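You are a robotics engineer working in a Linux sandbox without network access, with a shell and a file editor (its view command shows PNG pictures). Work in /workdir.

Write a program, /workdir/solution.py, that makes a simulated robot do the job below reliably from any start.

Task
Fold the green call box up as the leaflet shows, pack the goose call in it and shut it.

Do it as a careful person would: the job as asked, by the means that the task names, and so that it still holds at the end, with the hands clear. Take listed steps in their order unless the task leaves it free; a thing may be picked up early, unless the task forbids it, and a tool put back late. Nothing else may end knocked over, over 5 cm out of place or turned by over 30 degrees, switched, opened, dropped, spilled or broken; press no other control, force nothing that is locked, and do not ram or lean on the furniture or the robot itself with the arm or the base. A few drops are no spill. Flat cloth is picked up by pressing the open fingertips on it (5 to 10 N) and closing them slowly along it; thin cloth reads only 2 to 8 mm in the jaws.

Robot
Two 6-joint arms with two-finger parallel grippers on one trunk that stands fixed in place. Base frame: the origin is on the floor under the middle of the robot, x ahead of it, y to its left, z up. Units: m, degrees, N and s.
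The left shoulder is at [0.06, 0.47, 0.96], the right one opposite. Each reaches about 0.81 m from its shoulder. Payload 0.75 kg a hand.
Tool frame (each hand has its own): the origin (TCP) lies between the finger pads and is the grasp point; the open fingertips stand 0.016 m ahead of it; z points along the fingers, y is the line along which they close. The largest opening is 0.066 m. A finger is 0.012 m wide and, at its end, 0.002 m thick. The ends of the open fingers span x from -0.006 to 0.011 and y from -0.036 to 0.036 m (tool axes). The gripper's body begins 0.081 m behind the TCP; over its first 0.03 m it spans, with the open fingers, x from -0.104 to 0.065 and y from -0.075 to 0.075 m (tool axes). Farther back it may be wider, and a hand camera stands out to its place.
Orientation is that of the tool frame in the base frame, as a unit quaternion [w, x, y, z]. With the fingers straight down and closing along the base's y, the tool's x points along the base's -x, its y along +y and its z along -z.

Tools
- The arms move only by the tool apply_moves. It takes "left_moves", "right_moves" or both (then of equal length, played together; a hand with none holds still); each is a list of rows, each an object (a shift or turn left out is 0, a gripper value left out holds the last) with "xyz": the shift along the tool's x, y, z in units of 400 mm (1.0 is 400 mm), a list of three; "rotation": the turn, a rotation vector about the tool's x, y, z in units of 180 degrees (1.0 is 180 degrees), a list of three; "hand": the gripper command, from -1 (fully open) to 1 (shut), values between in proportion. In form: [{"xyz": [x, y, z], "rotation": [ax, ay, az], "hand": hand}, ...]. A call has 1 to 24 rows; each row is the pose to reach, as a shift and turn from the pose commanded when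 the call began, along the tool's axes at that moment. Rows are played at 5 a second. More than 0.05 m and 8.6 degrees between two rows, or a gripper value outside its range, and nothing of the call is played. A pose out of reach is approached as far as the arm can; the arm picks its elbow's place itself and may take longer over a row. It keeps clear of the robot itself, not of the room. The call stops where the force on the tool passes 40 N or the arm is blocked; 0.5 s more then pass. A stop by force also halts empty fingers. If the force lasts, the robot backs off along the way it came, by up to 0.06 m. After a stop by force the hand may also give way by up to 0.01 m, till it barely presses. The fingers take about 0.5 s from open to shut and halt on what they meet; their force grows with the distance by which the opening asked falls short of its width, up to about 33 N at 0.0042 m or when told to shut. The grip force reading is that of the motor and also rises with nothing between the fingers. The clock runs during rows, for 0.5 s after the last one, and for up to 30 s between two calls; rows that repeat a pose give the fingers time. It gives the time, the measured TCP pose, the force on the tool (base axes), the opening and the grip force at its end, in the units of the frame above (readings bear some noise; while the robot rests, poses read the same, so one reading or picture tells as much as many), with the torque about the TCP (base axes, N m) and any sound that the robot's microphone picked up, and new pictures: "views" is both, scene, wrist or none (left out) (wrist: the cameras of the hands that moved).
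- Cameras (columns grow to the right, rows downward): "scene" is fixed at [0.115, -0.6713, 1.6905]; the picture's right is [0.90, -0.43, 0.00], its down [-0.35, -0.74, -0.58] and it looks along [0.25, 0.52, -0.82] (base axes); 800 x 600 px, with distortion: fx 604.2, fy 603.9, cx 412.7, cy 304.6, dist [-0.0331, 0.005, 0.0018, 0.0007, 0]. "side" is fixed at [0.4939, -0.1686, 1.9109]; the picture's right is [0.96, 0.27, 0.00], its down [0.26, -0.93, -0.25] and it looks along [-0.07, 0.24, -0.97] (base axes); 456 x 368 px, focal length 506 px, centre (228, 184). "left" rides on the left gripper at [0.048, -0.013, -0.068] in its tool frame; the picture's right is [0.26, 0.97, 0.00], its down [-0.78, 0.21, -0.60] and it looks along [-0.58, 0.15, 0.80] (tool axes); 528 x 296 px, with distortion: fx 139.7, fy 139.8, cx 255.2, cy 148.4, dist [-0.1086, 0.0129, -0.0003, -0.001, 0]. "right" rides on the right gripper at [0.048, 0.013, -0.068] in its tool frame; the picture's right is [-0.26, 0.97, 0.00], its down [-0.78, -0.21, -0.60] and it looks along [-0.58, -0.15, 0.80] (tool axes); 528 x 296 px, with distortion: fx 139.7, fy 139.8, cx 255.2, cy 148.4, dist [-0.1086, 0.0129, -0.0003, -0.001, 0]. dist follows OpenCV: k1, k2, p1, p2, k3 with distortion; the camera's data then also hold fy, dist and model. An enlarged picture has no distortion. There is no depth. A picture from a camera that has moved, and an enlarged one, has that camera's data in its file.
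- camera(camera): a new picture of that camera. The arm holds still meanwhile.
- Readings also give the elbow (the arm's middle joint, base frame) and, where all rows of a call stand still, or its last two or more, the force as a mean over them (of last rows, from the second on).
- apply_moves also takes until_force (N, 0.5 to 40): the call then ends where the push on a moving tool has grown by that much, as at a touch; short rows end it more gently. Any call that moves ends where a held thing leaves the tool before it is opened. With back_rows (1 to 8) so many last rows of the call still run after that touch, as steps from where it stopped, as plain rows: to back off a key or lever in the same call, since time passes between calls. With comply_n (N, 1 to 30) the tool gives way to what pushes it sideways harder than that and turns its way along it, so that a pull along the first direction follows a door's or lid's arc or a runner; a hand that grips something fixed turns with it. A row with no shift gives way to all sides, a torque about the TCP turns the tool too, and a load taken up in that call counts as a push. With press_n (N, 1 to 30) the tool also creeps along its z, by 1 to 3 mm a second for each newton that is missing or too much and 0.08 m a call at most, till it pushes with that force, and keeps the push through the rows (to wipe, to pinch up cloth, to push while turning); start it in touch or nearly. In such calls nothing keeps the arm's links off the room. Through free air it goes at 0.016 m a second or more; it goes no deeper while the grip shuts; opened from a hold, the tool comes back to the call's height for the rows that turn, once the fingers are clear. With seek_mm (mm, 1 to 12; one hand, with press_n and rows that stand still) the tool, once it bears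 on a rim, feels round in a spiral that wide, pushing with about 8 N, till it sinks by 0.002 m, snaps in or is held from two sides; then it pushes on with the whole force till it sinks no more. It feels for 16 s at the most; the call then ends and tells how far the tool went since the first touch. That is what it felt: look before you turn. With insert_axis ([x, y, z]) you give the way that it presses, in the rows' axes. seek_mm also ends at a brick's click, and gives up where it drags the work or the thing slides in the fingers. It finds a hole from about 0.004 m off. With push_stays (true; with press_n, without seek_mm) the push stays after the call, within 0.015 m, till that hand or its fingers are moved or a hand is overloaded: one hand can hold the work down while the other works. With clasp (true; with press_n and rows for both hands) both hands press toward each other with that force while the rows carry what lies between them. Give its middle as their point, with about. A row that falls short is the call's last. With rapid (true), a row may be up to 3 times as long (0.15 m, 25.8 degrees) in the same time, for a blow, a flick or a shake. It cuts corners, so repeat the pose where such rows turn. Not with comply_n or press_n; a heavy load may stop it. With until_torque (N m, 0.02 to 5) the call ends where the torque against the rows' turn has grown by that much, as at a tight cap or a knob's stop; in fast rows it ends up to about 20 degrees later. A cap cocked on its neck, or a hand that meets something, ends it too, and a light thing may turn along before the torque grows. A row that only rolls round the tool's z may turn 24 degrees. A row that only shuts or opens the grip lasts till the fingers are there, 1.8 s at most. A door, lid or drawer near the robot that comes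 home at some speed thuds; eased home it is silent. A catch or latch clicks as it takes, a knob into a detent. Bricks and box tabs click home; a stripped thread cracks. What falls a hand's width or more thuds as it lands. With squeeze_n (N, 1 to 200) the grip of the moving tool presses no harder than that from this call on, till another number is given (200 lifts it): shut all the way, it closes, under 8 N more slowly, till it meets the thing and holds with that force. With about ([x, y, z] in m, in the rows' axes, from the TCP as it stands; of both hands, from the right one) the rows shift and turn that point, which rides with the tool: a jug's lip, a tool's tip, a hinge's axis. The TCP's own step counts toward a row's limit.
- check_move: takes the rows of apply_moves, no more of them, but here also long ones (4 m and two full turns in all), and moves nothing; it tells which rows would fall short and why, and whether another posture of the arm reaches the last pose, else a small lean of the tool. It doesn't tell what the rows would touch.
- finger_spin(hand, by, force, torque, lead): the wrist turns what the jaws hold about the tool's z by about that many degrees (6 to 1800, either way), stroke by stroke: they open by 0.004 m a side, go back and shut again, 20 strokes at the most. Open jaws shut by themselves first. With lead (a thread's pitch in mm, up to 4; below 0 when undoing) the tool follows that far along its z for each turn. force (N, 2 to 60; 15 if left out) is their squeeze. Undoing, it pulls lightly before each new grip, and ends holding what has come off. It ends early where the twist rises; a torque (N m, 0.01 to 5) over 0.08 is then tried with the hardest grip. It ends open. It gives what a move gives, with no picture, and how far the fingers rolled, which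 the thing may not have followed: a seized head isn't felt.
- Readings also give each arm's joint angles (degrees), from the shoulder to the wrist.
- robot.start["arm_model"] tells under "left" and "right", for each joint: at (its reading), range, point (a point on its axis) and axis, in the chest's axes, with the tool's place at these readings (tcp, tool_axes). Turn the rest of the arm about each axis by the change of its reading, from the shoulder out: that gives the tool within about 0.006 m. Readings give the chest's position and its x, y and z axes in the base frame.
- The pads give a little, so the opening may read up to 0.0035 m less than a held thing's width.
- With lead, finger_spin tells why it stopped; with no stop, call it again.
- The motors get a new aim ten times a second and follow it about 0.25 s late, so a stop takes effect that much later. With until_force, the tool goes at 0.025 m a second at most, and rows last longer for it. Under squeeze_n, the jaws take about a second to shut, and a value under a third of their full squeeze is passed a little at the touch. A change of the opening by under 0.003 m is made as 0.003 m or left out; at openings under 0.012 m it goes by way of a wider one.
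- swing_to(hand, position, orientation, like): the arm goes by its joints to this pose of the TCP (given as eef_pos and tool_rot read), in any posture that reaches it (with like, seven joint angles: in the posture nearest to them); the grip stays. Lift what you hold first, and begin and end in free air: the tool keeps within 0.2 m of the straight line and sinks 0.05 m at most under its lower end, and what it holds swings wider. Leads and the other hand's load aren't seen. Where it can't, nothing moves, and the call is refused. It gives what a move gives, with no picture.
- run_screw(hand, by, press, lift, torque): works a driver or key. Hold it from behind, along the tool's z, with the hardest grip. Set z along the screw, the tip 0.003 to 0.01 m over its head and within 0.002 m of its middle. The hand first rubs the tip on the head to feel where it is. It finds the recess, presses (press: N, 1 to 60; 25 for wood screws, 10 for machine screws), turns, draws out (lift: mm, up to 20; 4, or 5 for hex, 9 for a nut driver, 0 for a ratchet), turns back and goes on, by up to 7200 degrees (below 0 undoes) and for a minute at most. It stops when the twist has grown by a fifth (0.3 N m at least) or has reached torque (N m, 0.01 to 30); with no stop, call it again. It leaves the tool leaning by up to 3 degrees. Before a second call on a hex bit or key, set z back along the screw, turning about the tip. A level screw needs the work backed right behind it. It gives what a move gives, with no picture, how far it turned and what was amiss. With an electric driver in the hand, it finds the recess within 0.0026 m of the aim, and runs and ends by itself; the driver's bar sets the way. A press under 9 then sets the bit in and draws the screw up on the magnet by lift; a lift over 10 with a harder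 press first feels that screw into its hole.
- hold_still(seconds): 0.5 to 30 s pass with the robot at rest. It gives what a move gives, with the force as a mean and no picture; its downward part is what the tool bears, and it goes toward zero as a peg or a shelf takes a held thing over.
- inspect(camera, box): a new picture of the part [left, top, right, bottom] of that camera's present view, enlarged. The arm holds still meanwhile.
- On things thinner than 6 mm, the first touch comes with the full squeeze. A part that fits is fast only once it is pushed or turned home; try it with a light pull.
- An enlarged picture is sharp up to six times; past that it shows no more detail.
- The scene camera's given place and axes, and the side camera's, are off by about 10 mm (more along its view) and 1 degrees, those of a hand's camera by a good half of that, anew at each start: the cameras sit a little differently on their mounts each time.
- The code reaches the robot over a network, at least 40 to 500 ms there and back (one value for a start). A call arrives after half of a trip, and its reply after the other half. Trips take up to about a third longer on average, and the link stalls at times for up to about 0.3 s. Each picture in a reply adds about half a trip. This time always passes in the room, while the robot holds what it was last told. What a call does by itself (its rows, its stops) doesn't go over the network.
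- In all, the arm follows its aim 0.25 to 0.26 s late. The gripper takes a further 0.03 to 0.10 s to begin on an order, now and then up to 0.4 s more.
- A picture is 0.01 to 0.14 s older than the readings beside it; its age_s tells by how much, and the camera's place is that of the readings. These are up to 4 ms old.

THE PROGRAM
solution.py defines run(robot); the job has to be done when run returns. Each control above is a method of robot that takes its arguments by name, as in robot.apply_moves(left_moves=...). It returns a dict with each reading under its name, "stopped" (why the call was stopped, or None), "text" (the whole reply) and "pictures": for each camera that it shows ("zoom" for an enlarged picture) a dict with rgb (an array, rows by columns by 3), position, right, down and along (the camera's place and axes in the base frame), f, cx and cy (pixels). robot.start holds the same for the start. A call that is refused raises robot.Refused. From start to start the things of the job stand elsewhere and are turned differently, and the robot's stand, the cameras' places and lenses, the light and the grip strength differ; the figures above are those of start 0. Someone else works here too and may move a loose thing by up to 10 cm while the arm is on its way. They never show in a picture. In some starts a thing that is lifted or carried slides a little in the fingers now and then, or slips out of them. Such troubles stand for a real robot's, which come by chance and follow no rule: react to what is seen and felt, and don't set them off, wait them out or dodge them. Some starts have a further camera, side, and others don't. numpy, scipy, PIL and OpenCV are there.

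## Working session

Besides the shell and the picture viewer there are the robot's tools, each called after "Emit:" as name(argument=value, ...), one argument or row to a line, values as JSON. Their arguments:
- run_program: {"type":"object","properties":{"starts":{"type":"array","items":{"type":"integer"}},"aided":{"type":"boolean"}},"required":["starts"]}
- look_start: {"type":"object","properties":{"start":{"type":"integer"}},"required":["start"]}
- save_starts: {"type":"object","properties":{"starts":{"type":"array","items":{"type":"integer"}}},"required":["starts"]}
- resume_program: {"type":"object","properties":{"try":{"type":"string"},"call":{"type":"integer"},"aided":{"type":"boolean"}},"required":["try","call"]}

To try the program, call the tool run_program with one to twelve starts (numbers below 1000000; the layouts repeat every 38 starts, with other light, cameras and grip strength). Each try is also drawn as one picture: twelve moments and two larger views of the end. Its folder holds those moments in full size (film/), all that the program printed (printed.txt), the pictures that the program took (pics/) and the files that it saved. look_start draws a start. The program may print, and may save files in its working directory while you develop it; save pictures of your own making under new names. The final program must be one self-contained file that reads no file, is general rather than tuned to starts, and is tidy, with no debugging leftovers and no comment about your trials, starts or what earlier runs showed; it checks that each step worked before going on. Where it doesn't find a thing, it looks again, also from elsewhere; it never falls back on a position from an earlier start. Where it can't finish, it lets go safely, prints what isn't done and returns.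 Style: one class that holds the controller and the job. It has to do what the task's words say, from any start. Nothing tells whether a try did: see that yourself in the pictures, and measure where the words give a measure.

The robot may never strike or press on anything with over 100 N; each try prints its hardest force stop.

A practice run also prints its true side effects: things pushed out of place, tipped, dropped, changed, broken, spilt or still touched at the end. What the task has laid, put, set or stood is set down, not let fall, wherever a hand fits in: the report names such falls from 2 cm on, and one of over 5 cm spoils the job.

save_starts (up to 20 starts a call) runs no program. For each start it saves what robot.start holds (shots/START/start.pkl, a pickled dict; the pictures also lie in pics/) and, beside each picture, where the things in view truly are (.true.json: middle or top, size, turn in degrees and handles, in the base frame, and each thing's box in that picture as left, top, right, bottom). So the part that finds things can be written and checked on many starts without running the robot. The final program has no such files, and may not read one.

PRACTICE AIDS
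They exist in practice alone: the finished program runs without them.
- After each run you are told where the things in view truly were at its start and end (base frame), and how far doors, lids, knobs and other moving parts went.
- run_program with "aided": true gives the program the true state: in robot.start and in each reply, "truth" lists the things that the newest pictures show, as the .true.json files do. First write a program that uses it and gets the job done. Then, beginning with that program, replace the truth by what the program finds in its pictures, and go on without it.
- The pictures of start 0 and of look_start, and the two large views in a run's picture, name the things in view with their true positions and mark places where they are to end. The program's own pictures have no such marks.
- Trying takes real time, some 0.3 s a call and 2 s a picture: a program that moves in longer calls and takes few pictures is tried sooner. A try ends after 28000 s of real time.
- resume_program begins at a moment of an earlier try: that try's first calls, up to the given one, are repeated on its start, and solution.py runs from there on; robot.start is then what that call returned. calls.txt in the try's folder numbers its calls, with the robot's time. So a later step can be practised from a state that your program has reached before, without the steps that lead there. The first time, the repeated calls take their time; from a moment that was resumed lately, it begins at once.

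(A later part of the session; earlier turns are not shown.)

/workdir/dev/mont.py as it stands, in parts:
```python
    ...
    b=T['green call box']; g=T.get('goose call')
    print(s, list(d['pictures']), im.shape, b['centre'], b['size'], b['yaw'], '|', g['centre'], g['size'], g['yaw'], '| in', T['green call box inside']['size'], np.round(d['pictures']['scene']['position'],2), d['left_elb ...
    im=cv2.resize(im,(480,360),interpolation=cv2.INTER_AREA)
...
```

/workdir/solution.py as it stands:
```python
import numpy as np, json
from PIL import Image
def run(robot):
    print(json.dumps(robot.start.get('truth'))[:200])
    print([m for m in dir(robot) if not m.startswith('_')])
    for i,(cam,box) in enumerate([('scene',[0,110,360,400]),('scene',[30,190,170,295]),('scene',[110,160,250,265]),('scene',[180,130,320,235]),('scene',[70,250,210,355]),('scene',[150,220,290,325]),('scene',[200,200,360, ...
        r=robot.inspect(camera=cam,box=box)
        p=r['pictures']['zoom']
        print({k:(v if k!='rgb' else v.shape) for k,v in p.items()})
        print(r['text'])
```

View /workdir/runs/003_start10/film.png

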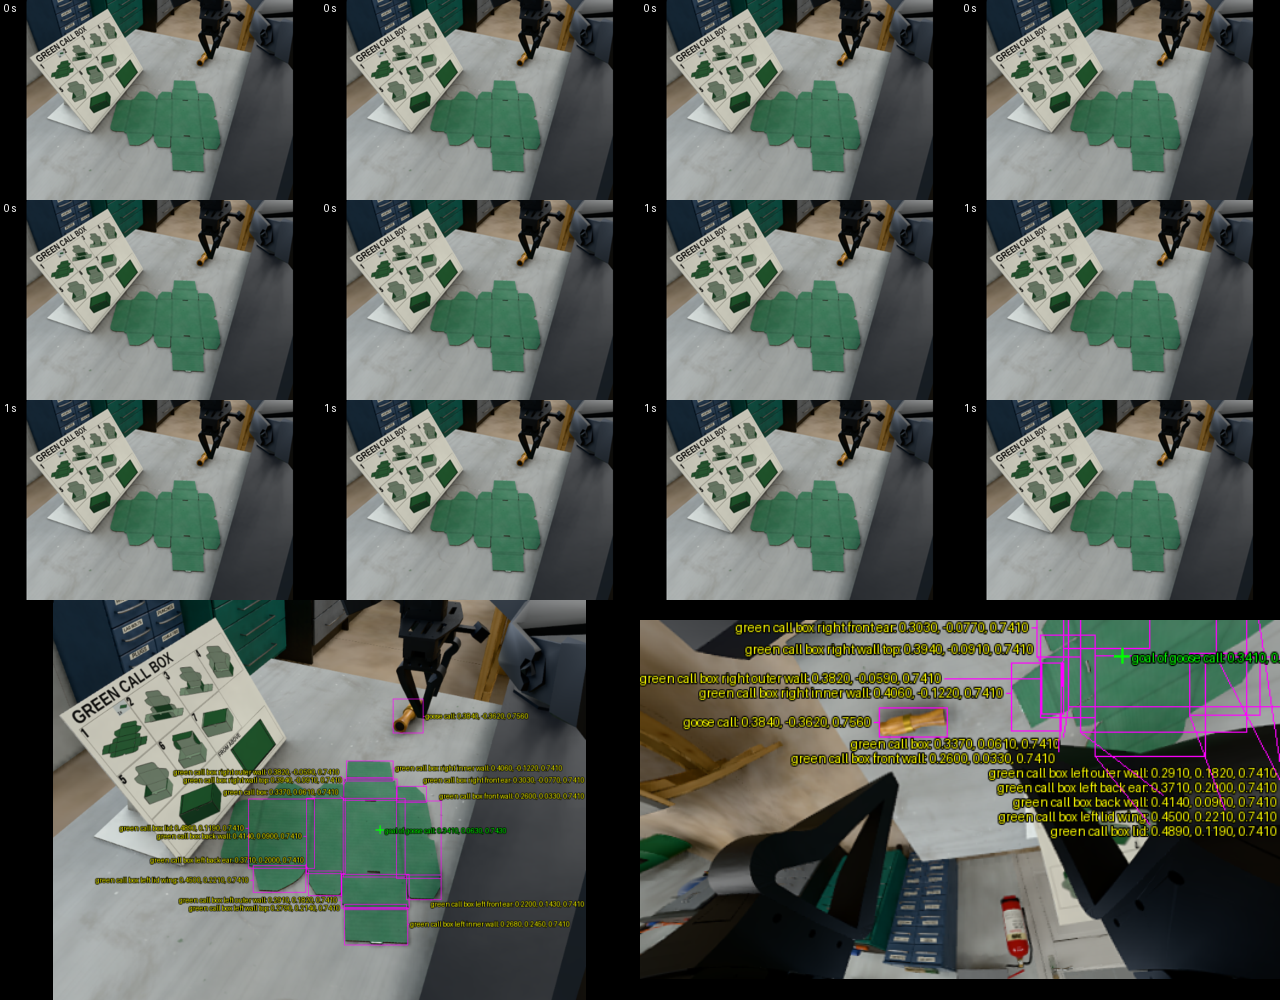

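```bash
cd /workdir; cat > dev/geo.py <<'E'
import json,glob,numpy as np,collections
acc=collections.defaultdict(list)
for s in range(38):
    T={}
    for f in glob.glob(f'shots/{s}/pics/*.true.json'):
        for t in json.load(open(f))['things']: T[t['name']]=t
    b=T['green call box']; c=np.array(b['centre'])
    num=0;den=0
    a0=np.radians(b['yaw']+90)
    for n,off in (('lid',0),('tuck flap',0),('left inner wall',90),('right inner wall',-90),('left wall top',90),('right wall top',-90)):
        t=T.get('green call box '+n)
        if t:
            d=np.array(t['centre'])-c; w=d[0]**2+d[1]**2
            e=(np.arctan2(d[1],d[0])-np.radians(off)-a0+np.pi)%(2*np.pi)-np.pi
            num+=w*e;den+=w
    a=a0+num/den
    R=np.array([[np.cos(a),np.sin(a),0],[-np.sin(a),np.cos(a),0],[0,0,1]])
    for n,t in T.items():
        if n=='goose call': continue
        for k in ('centre','pivot','top'):
            if k in t: acc[n,k].append(R@(np.array(t[k])-c))
        if 'handles' in t: acc[n,'h'].append(R@(np.array(t['handles'][0])-c))
        if 'axis' in t: acc[n,'ax'].append(R@np.array(t['axis'])/1000)
for k in sorted(acc): print(k[0][15:],k[1],len(acc[k]),np.round(np.mean(acc[k],0)*1000,1))
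E
python3 dev/geo.py
```

```text
 centre 38 [0. 0. 0.]
back wall ax 38 [-0. -1.  0.]
back wall centre 38 [82.3 -0.1 -0. ]
back wall pivot 38 [51.7  0.  -0. ]
front wall ax 29 [0. 1. 0.]
front wall centre 29 [-81.7   0.    0. ]
front wall pivot 29 [-51.4  -0.1   0. ]
inside top 38 [ 4.1 -0.1  2. ]
left back ear ax 38 [ 1. -0.  0.]
left back ear centre 38 [ 80.6 117.4  -0. ]
left back ear h 38 [ 76.7 134.4  -0. ]
left back ear pivot 38 [82.8 94.9 -0. ]
left front ear ax 27 [ 1. -0.  0.]
left front ear centre 27 [-80.5 117.5   0. ]
left front ear h 27 [-76.7 134.4   0. ]
left front ear pivot 27 [-82.7  94.9   0. ]
left inner wall ax 31 [ 1. -0.  0.]
left inner wall centre 31 [  0.  195.9   0. ]
left inner wall h 31 [  0.  218.1   0. ]
left inner wall pivot 31 [ -0.  166.1   0. ]
left lid wing ax 30 [ 1. -0.  0.]
left lid wing centre 30 [162.5 109.1  -0. ]
left lid wing h 30 [172.5 131.   -0. ]
left lid wing pivot 30 [160.9  86.9  -0. ]
left outer wall ax 38 [ 1. -0.  0.]
left outer wall centre 38 [1.000e-01 1.289e+02 0.000e+00]
left outer wall pivot 38 [ 0.  98.2  0. ]
left wall top ax 37 [ 1. -0.  0.]
left wall top centre 37 [1.000e-01 1.628e+02 0.000e+00]
left wall top pivot 37 [ -0.  159.2   0. ]
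lid ax 25 [-0. -1.  0.]
lid centre 25 [162.5   0.   -0. ]
lid pivot 25 [ 1.126e+02 -1.000e-01 -0.000e+00]
right back ear ax 31 [-1.  0.  0.]
right back ear centre 31 [  80.7 -117.6   -0. ]
right back ear h 31 [  76.9 -134.5   -0. ]
right back ear pivot 31 [ 82.8 -95.   -0. ]
right front ear ax 30 [-1.  0.  0.]
right front ear centre 30 [ -80.6 -117.6    0. ]
right front ear h 30 [ -76.7 -134.5    0. ]
right front ear pivot 30 [-82.7 -95.1   0. ]
right inner wall ax 32 [-1.  0.  0.]
right inner wall centre 32 [ 1.000e-01 -1.959e+02 -0.000e+00]
right inner wall h 32 [ 1.000e-01 -2.182e+02 -0.000e+00]
right inner wall pivot 32 [ 1.000e-01 -1.661e+02 -0.000e+00]
right lid wing ax 23 [-1.  0.  0.]
right lid wing centre 23 [ 162.7 -109.2    0. ]
right lid wing h 23 [ 172.6 -130.9    0. ]
right lid wing pivot 23 [160.9 -86.9   0. ]
right outer wall ax 37 [-1.  0.  0.]
right outer wall centre 37 [   0.  -129.1    0. ]
right outer wall pivot 37 [  0.  -98.4   0. ]
right wall top ax 35 [-1.  0.  0.]
right wall top centre 35 [ 1.000e-01 -1.629e+02 -0.000e+00]
right wall top pivot 35 [   0.  -159.4   -0. ]
tuck flap ax 13 [ 0. -1.  0.]
tuck flap centre 13 [ 2.392e+02 -1.000e-01 -1.000e-01]
tuck flap h 13 [ 2.583e+02 -0.000e+00 -1.000e-01]
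tuck flap pivot 13 [ 2.121e+02  2.000e-01 -1.000e-01]
```

```bash
cd /workdir; cat > dev/lib0.py <<'E'
import numpy as np, json, pickle, time
import cv2
from scipy.spatial.transform import Rotation as Rot, Slerp

def quat_R(q): return Rot.from_quat([q[1],q[2],q[3],q[0]]).as_matrix()
def R_quat(R):
    q=Rot.from_matrix(R).as_quat(); return [float(q[3]),float(q[0]),float(q[1]),float(q[2])]
def unit(v):
    v=np.asarray(v,float); return v/np.linalg.norm(v)
def frame(z,y):
    z=unit(z); y=np.asarray(y,float); y=unit(y-z*(y@z)); return np.column_stack([np.cross(y,z),y,z])
def rotv(v): return Rot.from_rotvec(np.radians(np.asarray(v,float))).as_matrix()
DOWN=frame([0,0,-1],[0,1,0])

class Ctl:
    def __init__(s,robot):
        s.r=robot; s.last=robot.start; s.n=0
        s.cmd={h:s.pose(h) for h in('left','right')}
        s.hand={'left':-1.,'right':-1.}
        s.log=[]
    def pose(s,h): return np.array(s.last[h+'_eef_pos']),quat_R(s.last[h+'_tool_rot'])
    def call(s,name,**k):
        r=getattr(s.r,name)(**k); s.n+=1
        if 'left_eef_pos' in r: s.last=r
        s.log.append((s.n,name,{a:b for a,b in k.items() if not a.endswith('moves')},{a:b for a,b in r.items() if a!='pictures'},dict(s.cmd)))
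        return r
    def rows(s,paths,**k):
        n=len(next(iter(paths.values())))
        for i in range(0,n,24):
            a={}
            for h,P in paths.items():
                p0,R0=s.cmd[h]
                a[h+'_moves']=[dict(xyz=(R0.T@(p-p0)/.4).tolist(),rotation=(Rot.from_matrix(R0.T@R).as_rotvec()/np.pi).tolist(),hand=float(g)) for p,R,g in P[i:i+24]]
                s.cmd[h]=P[i:i+24][-1][:2]; s.hand[h]=P[i:i+24][-1][2]
            kk=dict(k)
            if i+24<n: kk.pop('views',None)
            r=s.call('apply_moves',**a,**kk)
            if r['stopped']: print('STOP',s.n,r['stopped']); break
        return r
    def path(s,h,way,step=.03,turn=7,n=None):
        out=[]; p0,R0=s.cmd[h]; g0=s.hand[h]
        for w in way:
            p,R,g=(list(w)+[None,None])[:3]
            p=p0 if p is None else np.asarray(p,float); R=R0 if R is None else R; g=g0 if g is None else g
            rv=Rot.from_matrix(R0.T@R).as_rotvec()
            m=n or max(1,int(np.ceil(max(np.linalg.norm(p-p0)/step,np.degrees(np.linalg.norm(rv))/turn))))
            for t in np.arange(1,m+1)/m: out.append((p0+t*(p-p0),R0@Rot.from_rotvec(t*rv).as_matrix(),g0+t*(g-g0)))
            p0,R0,g0=p,R,g
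        return out
    def go(s,h,*way,step=.03,turn=7,**k): return s.rows({h:s.path(h,way,step,turn)},**k)
    def rep(s,h,tag=''):
        p,R=s.pose(h); pc,Rc=s.cmd[h]; L=s.last
        print(tag,s.n,h,'p',np.round(p*1000,1),'err',np.round((p-pc)*1000,1),np.round(np.degrees(Rot.from_matrix(R@Rc.T).as_rotvec()),1),'F',L[h+'_wrist_force'],'gap',L[h+'_finger_gap'],'q',L[h+'_joint angles'])
    def zoom(s,cam,P,size):
        c=s.r.start['pictures'][cam]; d=np.asarray(P)-c['position']; z=d@c['along']
        u=c['cx']+c['f']*(d@c['right'])/z; v=c['cy']+c['f']*(d@c['down'])/z; w=c['f']*size/z/2
        H,W=c['rgb'].shape[:2]; hh=w*H/W
        u=np.clip(u,w,W-w); v=np.clip(v,hh,H-hh)
        return s.call('inspect',camera=cam,box=[int(u-w),int(v-hh),int(u+w),int(v+hh)])
    def save(s): pickle.dump(s.log,open('log.pkl','wb'))
E
cat > dev/e1.py <<'E'
def run(robot):
    c=Ctl(robot)
    P=np.array([.36,.2,.93])
    c.go('left',([.36,.2,1.0],DOWN),(P,)); c.rep('left')
    print(c.last['text'])
    for a in (0,45,90,-45,-90):
        c.go('left',(P,rotv([0,0,a])@DOWN,1 if a in(45,-45,-90) else -1),views='wrist'); c.rep('left')
        c.zoom('scene',P+[0,0,.06],.36)
        c.zoom('scene',P+[0,0,.025],.17)
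    c.go('left',([.36,.15,.85],DOWN,-1),views='wrist'); c.rep('left')
    c.call('inspect',camera='left',box=[130,0,400,150])
    r=c.call('check_move',right_moves=[dict(xyz=[0,1.6,.5],rotation=[0,0,0])]); print(r['text']); print(r.keys())
    c.go('right',([.36,-.2,.9],DOWN),views='wrist'); c.rep('right')
    c.go('left',([.36,.35,.95],DOWN,-1)); c.rep('left')
    c.go('right',([.36,.1,.85],DOWN),views='wrist'); c.rep('right'); print(c.last['text'])
    c.go('right',([.36,-.1,.85],DOWN),views='wrist'); c.rep('right'); print(c.last['text'])
    c.save()
E
cat dev/lib0.py dev/e1.py > solution.py
```

```text
(no output)
```

Emit:
run_program(
  starts=[26],
  aided=true,
)

```text
start 26: the program ran to its end; ended at 31 s after 23 calls; force stops 0; side effects: none; picture: runs/004_start26/film.png
truly, at the start (base frame, m): green call box middle [0.296, 0.186, 0.741], turned -70.0 degrees; goose call middle [0.349, -0.154, 0.756], turned -178.0 degrees; green call box inside top [0.3, 0.187, 0.743], turned -70.0 degrees; green call box left lid wing middle [0.41, 0.345, 0.741], turned to 0.0 degrees (shut 90.0, open 0.0); green call box lid middle [0.448, 0.243, 0.741], turned to -0.0 degrees (shut 90.0, open 0.0); green call box left back ear middle [0.331, 0.324, 0.741], turned to 0.0 degrees (shut 90.0, open 0.0); green call box back wall middle [0.373, 0.215, 0.741], turned to -0.0 degrees (shut 90.0, open 0.0); green call box tuck flap middle [0.52, 0.27, 0.741], turned to -0.0 degrees (shut 90.0, open 0.0); green call box right front ear middle [0.262, 0.048, 0.741], turned to -0.0 degrees (shut 90.0, open 0.0); green call box left outer wall middle [0.251, 0.307, 0.741], turned to -0.0 degrees (shut 90.0, open 0.0); green call box right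 inner wall middle [0.365, 0.003, 0.741], turned to -0.0 degrees (shut 90.0, open 0.0); green call box right wall top middle [0.353, 0.033, 0.741], turned to -0.0 degrees (shut 90.0, open 0.0); green call box left wall top middle [0.239, 0.339, 0.741], turned to -0.0 degrees (shut 90.0, open 0.0); green call box right outer wall middle [0.341, 0.065, 0.741], turned to -0.0 degrees (shut 90.0, open 0.0); green call box right lid wing middle [0.487, 0.14, 0.741], turned to 0.0 degrees (shut 90.0, open 0.0); green call box left inner wall middle [0.228, 0.369, 0.741], turned to -0.0 degrees (shut 90.0, open 0.0)
truly, at the end (base frame, m): green call box middle [0.296, 0.186, 0.741], turned -70.0 degrees; goose call middle [0.349, -0.154, 0.756], turned -178.0 degrees; green call box inside top [0.3, 0.187, 0.743], turned -70.0 degrees; green call box right inner wall middle [0.365, 0.003, 0.741], turned to -0.0 degrees (shut 90.0, open 0.0); green call box left back ear middle [0.331, 0.324, 0.741], turned to 0.0 degrees (shut 90.0, open 0.0); green call box left lid wing middle [0.41, 0.345, 0.741], turned to 0.0 degrees (shut 90.0, open 0.0); green call box right wall top middle [0.353, 0.033, 0.741], turned to -0.0 degrees (shut 90.0, open 0.0); green call box left outer wall middle [0.251, 0.307, 0.741], turned to -0.0 degrees (shut 90.0, open 0.0); green call box left wall top middle [0.239, 0.339, 0.741], turned to -0.0 degrees (shut 90.0, open 0.0); green call box right outer wall middle [0.341, 0.065, 0.741], turned to -0.0 degrees (shut 90.0, open 0.0); green call box right front ear middle [0.262, 0.048, 0.741], turned to -0.0 degrees (shut 90.0, open 0.0); green call box left inner wall middle [0.228, 0.369, 0.741], turned to -0.0 degrees (shut 90.0, open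 0.0); green call box back wall middle [0.373, 0.215, 0.741], turned to -0.0 degrees (shut 90.0, open 0.0); green call box lid middle [0.448, 0.243, 0.741], turned to -0.0 degrees (shut 90.0, open 0.0); green call box tuck flap middle [0.52, 0.27, 0.741], turned to -0.0 degrees (shut 90.0, open 0.0); green call box right back ear middle [0.413, 0.104, 0.741], turned to 0.0 degrees (shut 90.0, open 0.0)
truly, parts that move: green call box left lid wing turns from 90 (shut) to 0 (open) degrees: 0 at the start, 0 to 0 on the way, 0 at the end; green call box lid turns from 90 (shut) to 0 (open) degrees: -0 at the start, -0 to -0 on the way, -0 at the end; green call box left back ear turns from 90 (shut) to 0 (open) degrees: 0 at the start, 0 to 0 on the way, 0 at the end; green call box back wall turns from 90 (shut) to 0 (open) degrees: -0 at the start, -0 to -0 on the way, -0 at the end; green call box tuck flap turns from 90 (shut) to 0 (open) degrees: -0 at the start, -0 to -0 on the way, -0 at the end; green call box right front ear turns from 90 (shut) to 0 (open) degrees: -0 at the start, -0 to -0 on the way, -0 at the end; green call box left outer wall turns from 90 (shut) to 0 (open) degrees: -0 at the start, -0 to -0 on the way, -0 at the end; green call box right inner wall turns from 90 (shut) to 0 (open) degrees: -0 at the start, -0 to -0 on the way, -0 at the end
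uld fall short: row 1 (row 1: the arm is stretched; short by 0.642 m and 0.0 degrees; no clear posture reaches the last pose from here)
dict_keys(['stopped', 'text', 'right hand would fall short', 'truth', 'pictures'])
 20 right p [ 359.6 -199.8  897. ] err [-0.4  0.2 -3. ] [-0.   0.6  0.1] F [9.2, 7.0, -0.2] gap 0.0659 q [41.9, 15.5, 0.0, 101.4, 0.4, 63.5, 41.6]
 21 left p [362.3 349.1 947.3] err [ 2.3 -0.9 -2.7] [0.2 0.  0. ] F [10.7, -5.6, -1.0] gap 0.0659 q [21.9, -2.1, 0.0, 114.6, -0.2, 67.6, 22.0]
 22 right p [361.4  47.3 863.3] err [  1.4 -52.7  13.3] [ 0.6 -0.1  0.3] F [-3.7, -6.5, 0.8] gap 0.0659 q [59.7, 67.2, 0.0, 14.7, 0.3, 97.5, 59.4]
time: 28.7
left_eef_pos: [0.3615, 0.3492, 0.9469]
left_tool_rot: [-0.001, 0.0, 1.0, 0.002]
left_wrist_force: [9.2, -3.8, -1.2]
left_torque: [-0.01, -0.24, -0.02]
left_finger_gap: 0.0659
left_gripper_force: 0.2
left_joint angles: [21.9, -2.1, 0.0, 114.7, -0.1, 67.6, 22.0]
left_elbow: [0.1051, 0.452, 1.2621]
right_eef_pos: [0.3614, 0.0473, 0.8633]
right_tool_rot: [0.001, -0.003, 1.0, 0.005]
right_wrist_force: [-3.7, -6.5, 0.8]
right_torque: [0.32, -0.05, 0.07]
right_finger_gap: 0.0659
right_gripper_force: 0.0
right_joint angles: [59.7, 67.2, 0.0, 14.7, 0.3, 97.5, 59.4]
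right_elbow: [0.2108, -0.211, 1.0208]
right hand out of reach, approached as far as the arm can: row 10 (row 10: the arm is stretched; short by 0.028 m and 0.0 degrees)
right joints allow a turn about the tool's z of: [110.0, -230.0]
chest position: [0.0001, 0.0001, 0.9599]
chest axes: [[1.0, 0.0, 0.0], [0.0, 1.0, 0.0], [0.0, 0.0, 1.0]]
 23 right p [ 360.7 -152.9  852. ] err [  0.7 -52.9   2. ] [-0.5  0.7  0. ] F [10.0, 9.9, -3.3] gap 0.0659 q [46.4, 25.3, 0.0, 95.5, 0.3, 60.0, 46.2]
time: 31.0
left_eef_pos: [0.3612, 0.3493, 0.9469]
left_tool_rot: [-0.001, 0.0, 1.0, 0.002]
left_wrist_force: [8.0, -2.8, -1.1]
left_torque: [0.02, -0.19, -0.04]
left_finger_gap: 0.0659
left_gripper_force: 0.0
left_joint angles: [21.9, -2.2, 0.0, 114.7, -0.1, 67.6, 22.0]
left_elbow: [0.1051, 0.452, 1.2621]
right_eef_pos: [0.3607, -0.1529, 0.852]
right_tool_rot: [-0.006, 0.0, 1.0, -0.004]
right_wrist_force: [10.0, 9.9, -3.3]
right_torque: [-0.24, 0.11, 0.02]
right_finger_gap: 0.0659
right_gripper_force: 0.0
right_joint angles: [46.4, 25.3, 0.0, 95.5, 0.3, 60.0, 46.2]
right_elbow: [0.1862, -0.3379, 1.2061]
right joints allow a turn about the tool's z of: [130.0, -220.0]
chest position: [0.0001, 0.0001, 0.9599]
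chest axes: [[1.0, 0.0, 0.0], [0.0, 1.0, 0.0], [0.0, 0.0, 1.0]]
```

```bash
cd /workdir; cat > dev/tile.py <<'E'
import sys,cv2,numpy as np
# tile.py out cols width files...
out,cols,w=sys.argv[1],int(sys.argv[2]),int(sys.argv[3]); ims=[]
gam=1.0; fs=sys.argv[4:]
if fs[0].startswith('g='): gam=float(fs[0][2:]); fs=fs[1:]
for f in fs:
    im=cv2.imread(f); h=int(im.shape[0]*w/im.shape[1]); im=cv2.resize(im,(w,h),interpolation=cv2.INTER_AREA if w<im.shape[1] else cv2.INTER_CUBIC)
    im=(255*(im/255.)**gam).astype(np.uint8)
    cv2.putText(im,f.split('/')[-1][:-4],(3,14),0,.5,(0,0,255),1); ims.append(im)
H=max(i.shape[0] for i in ims); ims=[np.vstack([i,np.zeros((H-i.shape[0],w,3),np.uint8)]) for i in ims]
while len(ims)%cols: ims.append(np.zeros_like(ims[0]))
cv2.imwrite(out,np.vstack([np.hstack(ims[i:i+cols]) for i in range(0,len(ims),cols)]))
E
R=runs/004_start26; ls $R $R/pics | grep -v json | tr '\n' ' '; head -c 2500 $R/printed.txt; cat $R/calls.txt | tr '\n' ';'; python3 dev/tile.py out/a.png 4 480 g=0.55 $(ls $R/pics/*zoom.png | head -10)  $R/pics/017_left.png $R/pics/018_zoom.png
```

```text
runs/004_start26: calls.txt film film.png log.pkl pics printed.txt solution.py  runs/004_start26/pics: 000_left.png 000_right.png 000_scene.png 000_side.png 002_left.png 003_zoom.png 004_zoom.png 005_left.png 007_zoom.png 008_zoom.png 009_left.png 010_zoom.png 011_zoom.png 012_left.png 014_zoom.png 015_zoom.png 016_left.png 017_zoom.png 018_zoom.png 019_left.png 021_zoom.png 023_right.png 026_right.png 027_right.png  1 left p [361.3 199.3 934.3] err [ 1.3 -0.7  4.3] [-0.3 -0.3  0.1] F [1.2, -1.3, 4.5] gap 0.0659 q [41.9, 12.5, 0.0, 98.2, 0.1, 68.9, 42.0]
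time: 2.2
left_eef_pos: [0.3613, 0.1993, 0.9343]
left_tool_rot: [0.003, -0.001, 1.0, -0.003]
left_wrist_force: [1.2, -1.3, 4.5]
left_torque: [0.07, 0.25, 0.06]
left_finger_gap: 0.0659
left_gripper_force: 0.0
left_joint angles: [41.9, 12.5, 0.0, 98.2, 0.1, 68.9, 42.0]
left_elbow: [0.1519, 0.3878, 1.2401]
right_eef_pos: [0.2873, -0.0282, 1.0725]
right_tool_rot: [-0.005, -0.002, 1.0, -0.007]
right_wrist_force: [2.8, 4.5, 3.2]
right_torque: [-0.17, -0.01, -0.02]
right_finger_gap: 0.0659
right_gripper_force: 0.0
right_joint angles: [62.7, 33.6, 0.0, 37.8, 0.2, 109.5, 62.5]
right_elbow: [0.1589, -0.2782, 1.177]
left joints allow a turn about the tool's z of: [210.0, -130.0]
chest position: [0.0001, 0.0001, 0.9599]
chest axes: [[1.0, 0.0, 0.0], [0.0, 1.0, 0.0], [0.0, 0.0, 1.0]]
 2 left p [361.3 199.1 933. ] err [ 1.3 -0.9  3. ] [-0.3 -0.3  0.1] F [0.9, -0.1, 3.9] gap 0.0659 q [41.9, 12.6, 0.0, 98.3, 0.1, 68.7, 42.0]
 5 left p [361.9 200.7 932. ] err [1.9 0.7 2. ] [ 0.1 -0.5  0. ] F [2.2, -1.9, 2.6] gap 0.0 q [41.9, 12.6, 0.0, 98.5, -0.4, 68.6, 87.0]
 8 left p [361.6 200.5 931.1] err [1.6 0.5 1.1] [ 0.2 -0.5 -0.2] F [0.4, -1.3, 0.1] gap 0.0659 q [42.0, 12.6, 0.0, 98.6, -0.5, 68.5, 132.0]
 11 left p [361.2 200.8 930.8] err [1.2 0.8 0.8] [ 0.3 -0.4  0.3] F [-2.4, 2.1, 0.2] gap 0.0 q [42.0, 12.7, 0.0, 98.6, -0.5, 68.6, -2.5]
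 14 left p [361.3 200.8 930.8] err [1.3 0.8 0.8] [ 0.2 -0.4  0.7] F [-4.5, 4.2, 1.1] gap 0.0 q [42.0, 12.7, 0.0, 98.6, -0.6, 68.7, -47.0]
 17 left p [359.9 153.5 851.2] err [-0.1  3.5  1.2] [ 0.6 -0.  -0.1] F [-8.1, 7.7, 1.7] gap 0.0659 q [46.7, 25.1, 0.0, 96.2, -0.5, 59.1, 46.8]
right hand would fall short: row 1 (row 1: the arm is stretched; short by 0.642 m and 0.0 degrees; no clear posture reaches the last pose from here)
dict_keys(['stopped', 'text', 'right hand would fall short', 'truth', 'pictures'])
 20 right p [ 359.6 -199.8  897. ] err [-0.4  0.2 -3. ] [-0.   0.6  0.1] F [9.2, 7.0, -0.2] gap 0.0659 q [41.9, 15.5, 0.0, 101.4, 0.4, 63.5, 41.6]
 21 left p [362.3 349.1 947.3] err [ 2.3 -0.9 -2.7] [0.2 0.  0. ] F [10.7, -5.6, -1.0] gap 0.0659 q [21.9, -2.1, 0.0, 114.6, -0.2, 67.6, 22.0]
 22 right p [361.4  47.3 863.3] err [  1.4 -52.7  13.3] [ 0.6 -0.1  0.3] F [-3.7, -6.5, 0.8] gap 0.0659 q [59.7, 67.2, 0.0, 14.7, 0.3, 97.5, 59.4]
time: 28.7
left_eef_pos: [0.3615, 0.3492, 0.9469]
left_tool_rot: [-0.001,1 2.2 s apply_moves;2 3.1 s apply_moves;3 3.4 s inspect;4 3.6 s inspect;5 5.8 s apply_moves;6 6.1 s inspect;7 6.3 s inspect;8 8.5 s apply_moves;9 8.7 s inspect;10 9.0 s inspect;11 13.8 s apply_moves;12 14.0 s inspect;13 14.3 s inspect;14 16.5 s apply_moves;15 16.7 s inspect;16 17.0 s inspect;17 20.3 s apply_moves;18 20.6 s inspect;19 20.9 s check_move;20 23.3 s apply_moves;21 25.7 s apply_moves;22 28.7 s apply_moves;23 31.0 s apply_moves;[ WARN:0@0.177] global loadsave.cpp:275 findDecoder imread_('runs/004_start26/pics/017_left.png'): can't open/read file: check file path/integrity
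Traceback (most recent call last):
  File "/workdir/dev/tile.py", line 7, in <module>
    im=cv2.imread(f); h=int(im.shape[0]*w/im.shape[1]); im=cv2.resize(im,(w,h),interpolation=cv2.INTER_AREA if w<im.shape[1] else cv2.INTER_CUBIC)
                            ^^^^^^^^
AttributeError: 'NoneType' object has no attribute 'shape'
```

View /workdir/out/a.png

```text
The path /workdir/out/a.png does not exist. Please provide a valid path.
```

```bash
cd /workdir; R=runs/004_start26; python3 dev/tile.py out/a.png 4 480 g=0.55 $(ls $R/pics/*zoom.png | head -10)  $R/pics/019_left.png $R/pics/021_zoom.png
```

```text
(no output)
```

View /workdir/out/a.png

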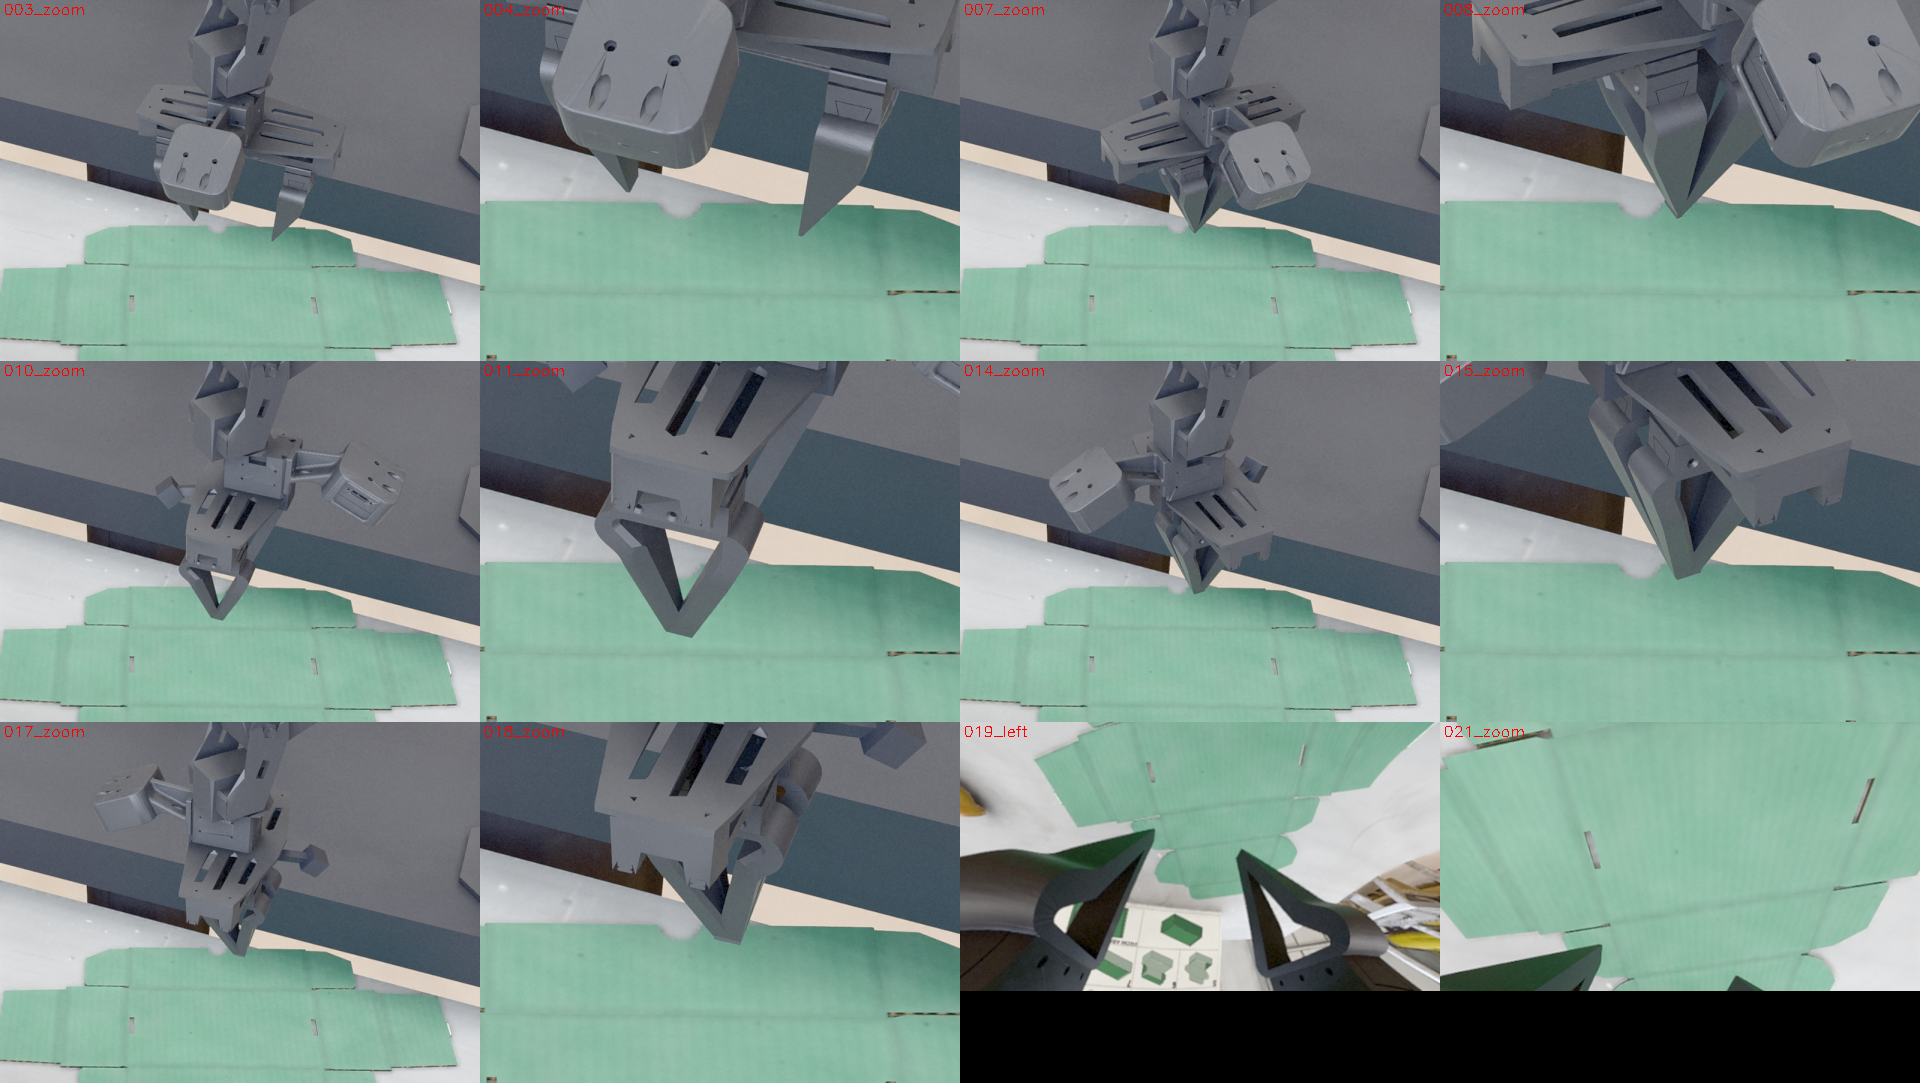

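```bash
cd /workdir; cat > dev/rect.py <<'E'
import json,cv2,numpy as np,pickle,sys
def cam(j):
    j=json.load(open(j)); return j
def proj(c,P):
    d=P-np.array(c['position']); x=d@c['right']; y=d@c['down']; z=d@c['along']; x=x/z;y=y/z
    if c.get('dist') is not None:
        k1,k2,p1,p2,k3=c['dist']; r=x*x+y*y; f=1+k1*r+k2*r*r+k3*r**3
        x,y=x*f+2*p1*x*y+p2*(r+2*x*x),y*f+p1*(r+2*y*y)+2*p2*x*y
    return np.stack([c['f']*x+c['cx'],c.get('fy',c['f'])*y+c['cy']],-1)
if __name__=='__main__':
    ims=[]
    for s in range(38):
        d=pickle.load(open(f'shots/{s}/start.pkl','rb'))
        X,Y=np.meshgrid(np.arange(.95,-.05,-.004),np.arange(.55,-.55,-.004),indexing='ij')
        P=np.stack([X,Y,X*0+.742],-1)
        c=d['pictures']['side']; uv=proj(c,P).astype(np.float32)
        im=cv2.remap(c['rgb'],uv[...,0],uv[...,1],cv2.INTER_LINEAR)
        for x in (.2,.4,.6,.8): cv2.line(im,(0,int((.95-x)/.004)),(8,int((.95-x)/.004)),(255,0,0),1); cv2.line(im,(133,int((.95-x)/.004)),(141,int((.95-x)/.004)),(255,0,0),1)
        cv2.putText(im,str(s),(5,25),0,0.7,(255,0,0),2); ims.append(im)
    while len(ims)%7: ims.append(ims[0]*0)
    cv2.imwrite('out/a.png',np.vstack([np.hstack(ims[i:i+7]) for i in range(0,len(ims),7)])[...,::-1])
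E
python3 dev/rect.py
```

```text
(no output)
```

View /workdir/out/a.png

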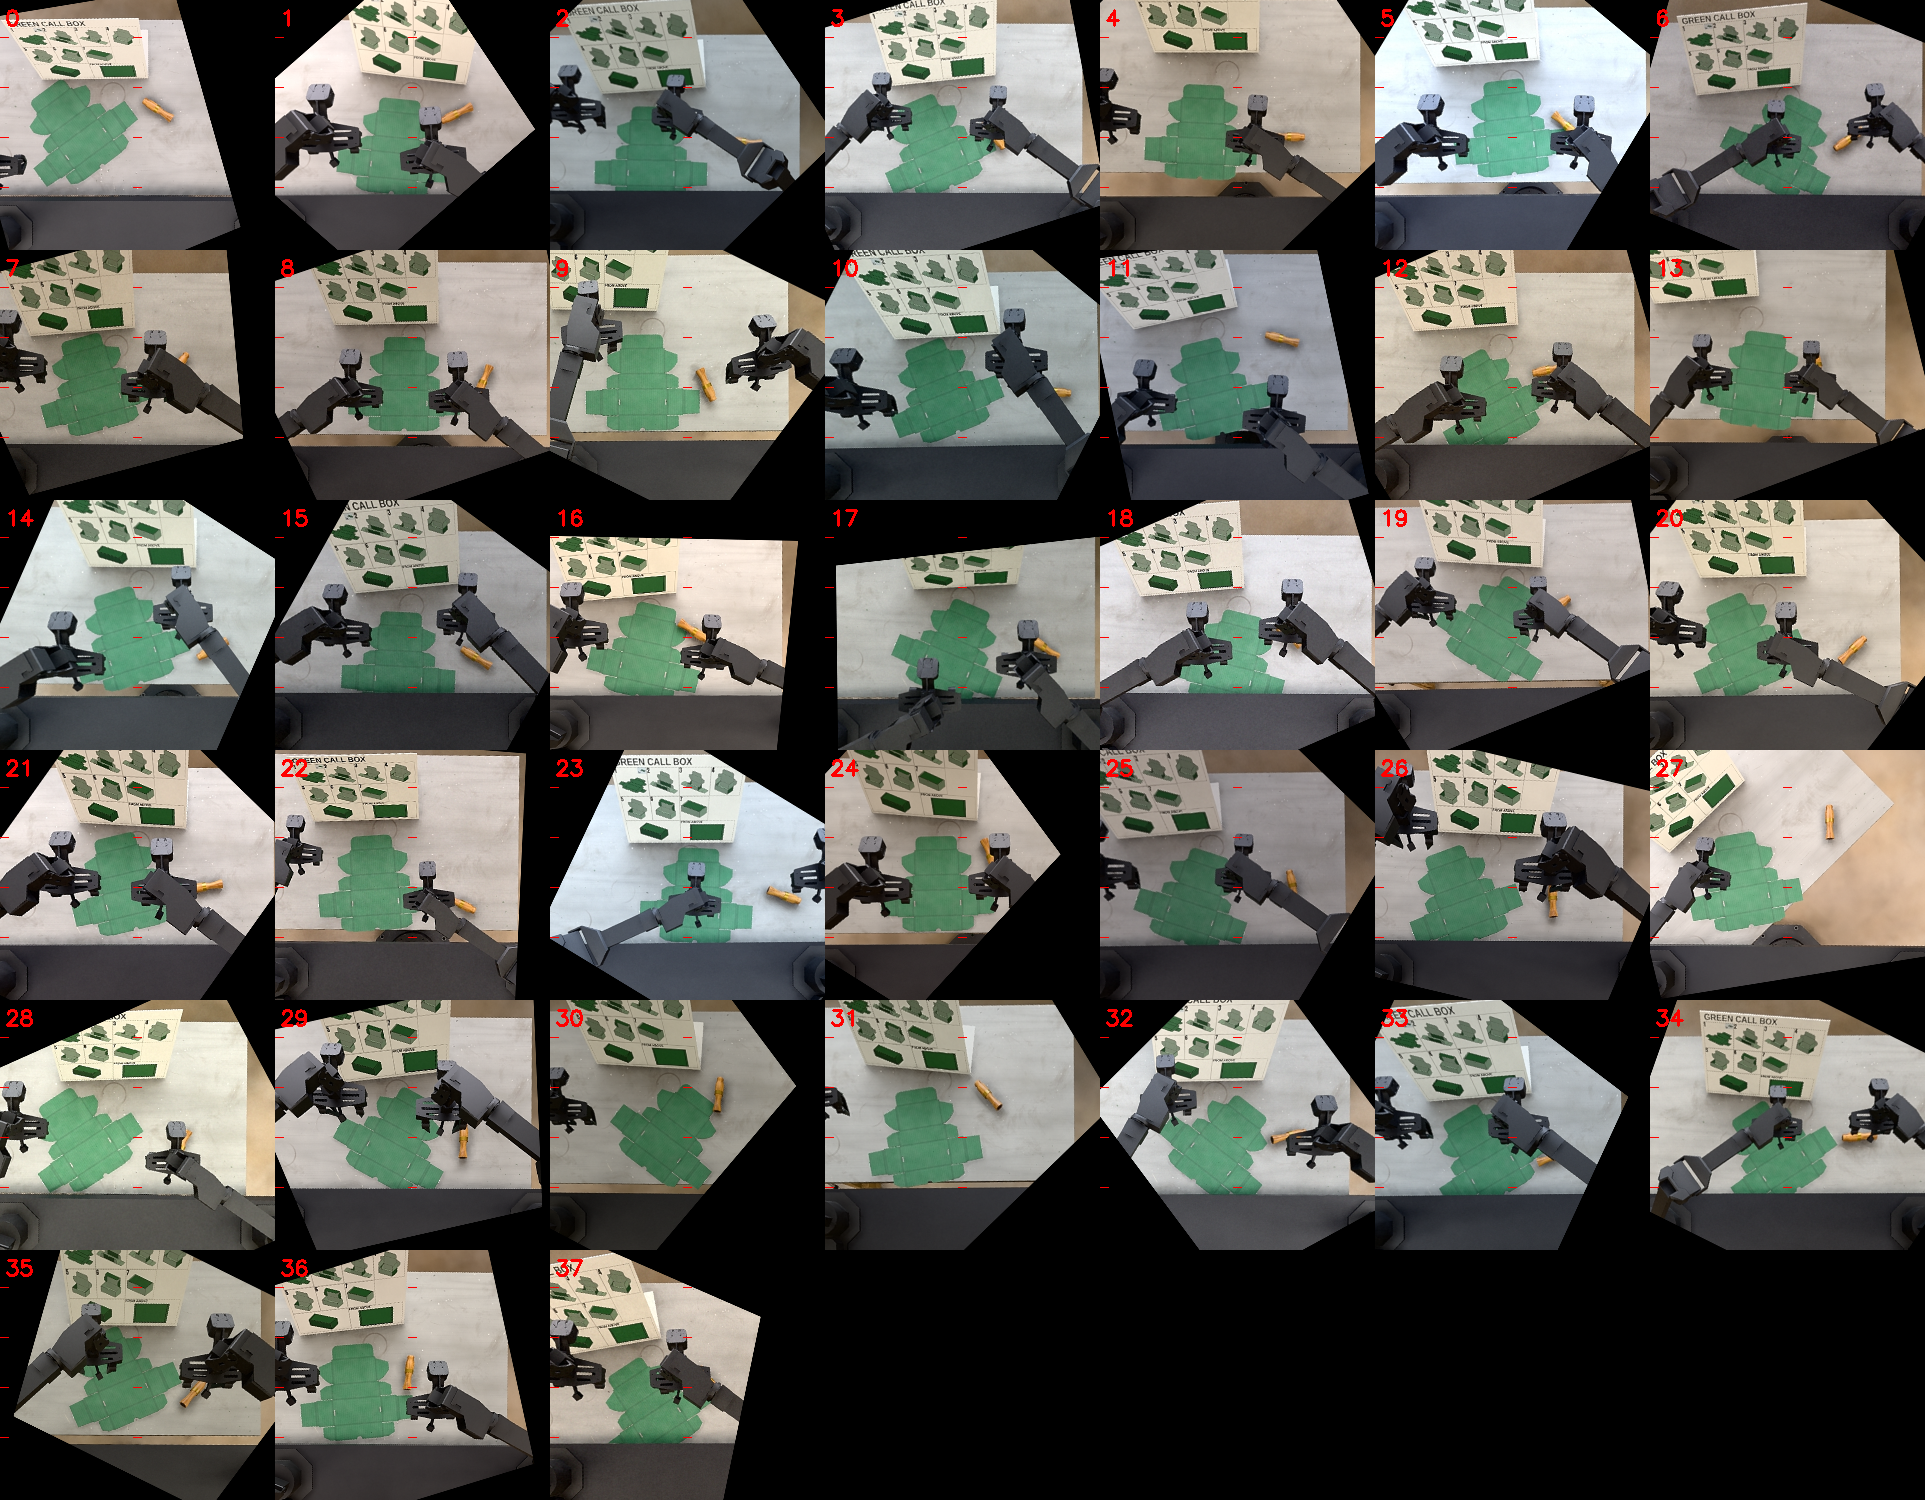

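```bash
cd /workdir; cat > dev/kin.py <<'E'
import numpy as np
from scipy.spatial.transform import Rotation as Rot
def Rz(a): c,s=np.cos(a),np.sin(a); return np.array([[c,-s,0],[s,c,0],[0,0,1.]])
def Ry(a): c,s=np.cos(a),np.sin(a); return np.array([[c,0,s],[0,1,0],[-s,0,c]])
def Rx(a): c,s=np.cos(a),np.sin(a); return np.array([[1,0,0],[0,c,-s],[0,s,c]])
SH={'left':np.array([.06,.47,.96]),'right':np.array([.06,-.47,.96])}
SG={'left':-1,'right':1}
T0=np.array([[0,0,1.],[0,1,0],[-1,0,0]])  # tool axes at zero: z fwd, x down
LT=.1997
def fk(h,q,full=False):
    q=np.radians(q); s=SG[h]
    R=Rz(s*q[0])@Ry(q[1]); e=SH[h]+R@[.05955,0,.3]
    R=R@Ry(q[2]-np.pi/2); w=e+R@[.3,0,0]
    R=R@Rx(s*q[3])@Ry(q[4])@Rx(s*q[5])
    p=w+R@[LT,0,0]
    return (p,R@T0,e,w) if full else (p,R@T0)
LIM=np.array([[-175,175],[-104,70],[2,178],[-175,175],[-105,126],[-175,175]])
def ik(h,p,R):
    s=SG[h]; w=p-LT*R[:,2]-SH[h]
    a=np.arctan2(w[1],w[0]); r=np.hypot(w[0],w[1]); d=np.hypot(r,w[2]); L1=np.hypot(.05955,.3); L2=.3
    if d>L1+L2-1e-4: return []
    el=np.arctan2(w[2],r)+np.arccos((L1*L1+d*d-L2*L2)/(2*L1*d))
    q1=np.pi/2-el-np.arctan2(.05955,.3)
    pitch=np.arctan2(L1*np.sin(el)-w[2],r-L1*np.cos(el)); q2=pitch-q1+np.pi/2
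    M=(Rz(a)@Ry(pitch)).T@R@T0.T
    out=[]
    for sg in(1,-1):
        b=sg*np.arccos(np.clip(M[0,0],-1,1))
        q3=np.arctan2(sg*M[1,0],-sg*M[2,0]); q5=np.arctan2(sg*M[0,1],sg*M[0,2])
        out.append(np.degrees([s*a,q1,q2,s*q3,b,s*q5]))
    return out
if __name__=='__main__':
    import pickle
    for n,name,k,r,cmd in pickle.load(open('runs/004_start26/log.pkl','rb')):
        if name!='apply_moves': continue
        for h in('left','right'):
            q=np.delete(r[h+'_joint angles'],2); p,R=fk(h,q); t=r[h+'_tool_rot']; Rm=Rot.from_quat(t[1:]+t[:1]).as_matrix()
            print(n,h,np.round((p-r[h+'_eef_pos'])*1000,1),np.round(np.degrees(Rot.from_matrix(R@Rm.T).as_rotvec()),1),np.round(ik(h,np.array(r[h+'_eef_pos']),Rm)[0]-q,1))
E
python3 dev/kin.py | head -12; python3 -c "
import pickle
L=pickle.load(open('runs/004_start26/log.pkl','rb'))
for l in L[:4]: print(l[0],l[1],[t['name'][15:] for t in l[3].get('truth',[])])"
```

```text
1 left [ 0.  -0.1 -0. ] [0.  0.1 0. ] [ 0.  -0.1  0.1 -0.1 -0.1  0. ]
1 right [-0.  -0.   0.4] [0.1 0.  0. ] [ 0.   0.1 -0.  -0.1  0.   0. ]
2 left [0.1 0.  0.1] [0.  0.1 0. ] [ 0.  -0.1  0.1 -0.1 -0.1  0.1]
2 right [-0.  -0.   0.4] [0.1 0.  0. ] [ 0.   0.1 -0.  -0.1  0.   0. ]
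5 left [0.  0.1 0.1] [ 0.  -0.  -0.1] [ 0.   0.  -0.   0.  -0.   0.1]
5 right [-0.1 -0.2 -0.1] [0.  0.1 0. ] [ 0.   0.1 -0.1 -0.1  0.   0. ]
8 left [-0.1  0.2  0.5] [-0. -0. -0.] [ 0.   0.1 -0.   0.  -0.   0. ]
8 right [-0.  -0.2  0. ] [0.  0.1 0. ] [ 0.   0.  -0.  -0.1 -0.   0. ]
11 left [0.  0.1 0.1] [-0.1 -0.  -0. ] [ 0.   0.  -0.  -0.   0.   0.1]
11 right [-0.3 -0.1  0. ] [0.  0.1 0.1] [ 0.   0.1 -0.1 -0.2  0.   0.1]
14 left [-0.1  0.6  0.1] [0.2 0.  0.1] [ 0.   0.   0.   0.1 -0.2 -0.1]
14 right [-0.3 -0.1  0.1] [0.  0.1 0.1] [ 0.   0.  -0.1 -0.2 -0.   0.1]
1 apply_moves ['', '', 'inside', 'back wall', 'lid', 'right back ear', 'left back ear', 'right lid wing', 'right outer wall', 'left lid wing', 'front wall', 'left outer wall', 'right wall top', 'tuck flap', 'right front ear', 'left wall top']
2 apply_moves ['', '', 'inside', 'back wall', 'lid', 'right back ear', 'left back ear', 'right lid wing', 'right outer wall', 'left lid wing', 'front wall', 'left outer wall', 'right wall top', 'tuck flap', 'right front ear', 'left wall top']
3 inspect ['', '', 'inside', 'back wall', 'lid', 'right back ear', 'left back ear', 'right lid wing', 'right outer wall', 'left lid wing', 'front wall', 'left outer wall', 'right wall top', 'tuck flap', 'right front ear', 'left wall top']
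4 inspect ['', '', 'inside', 'back wall', 'lid', 'right back ear', 'left back ear', 'right lid wing', 'right outer wall', 'left lid wing', 'front wall', 'left outer wall', 'right wall top', 'tuck flap', 'right front ear', 'left wall top']
```

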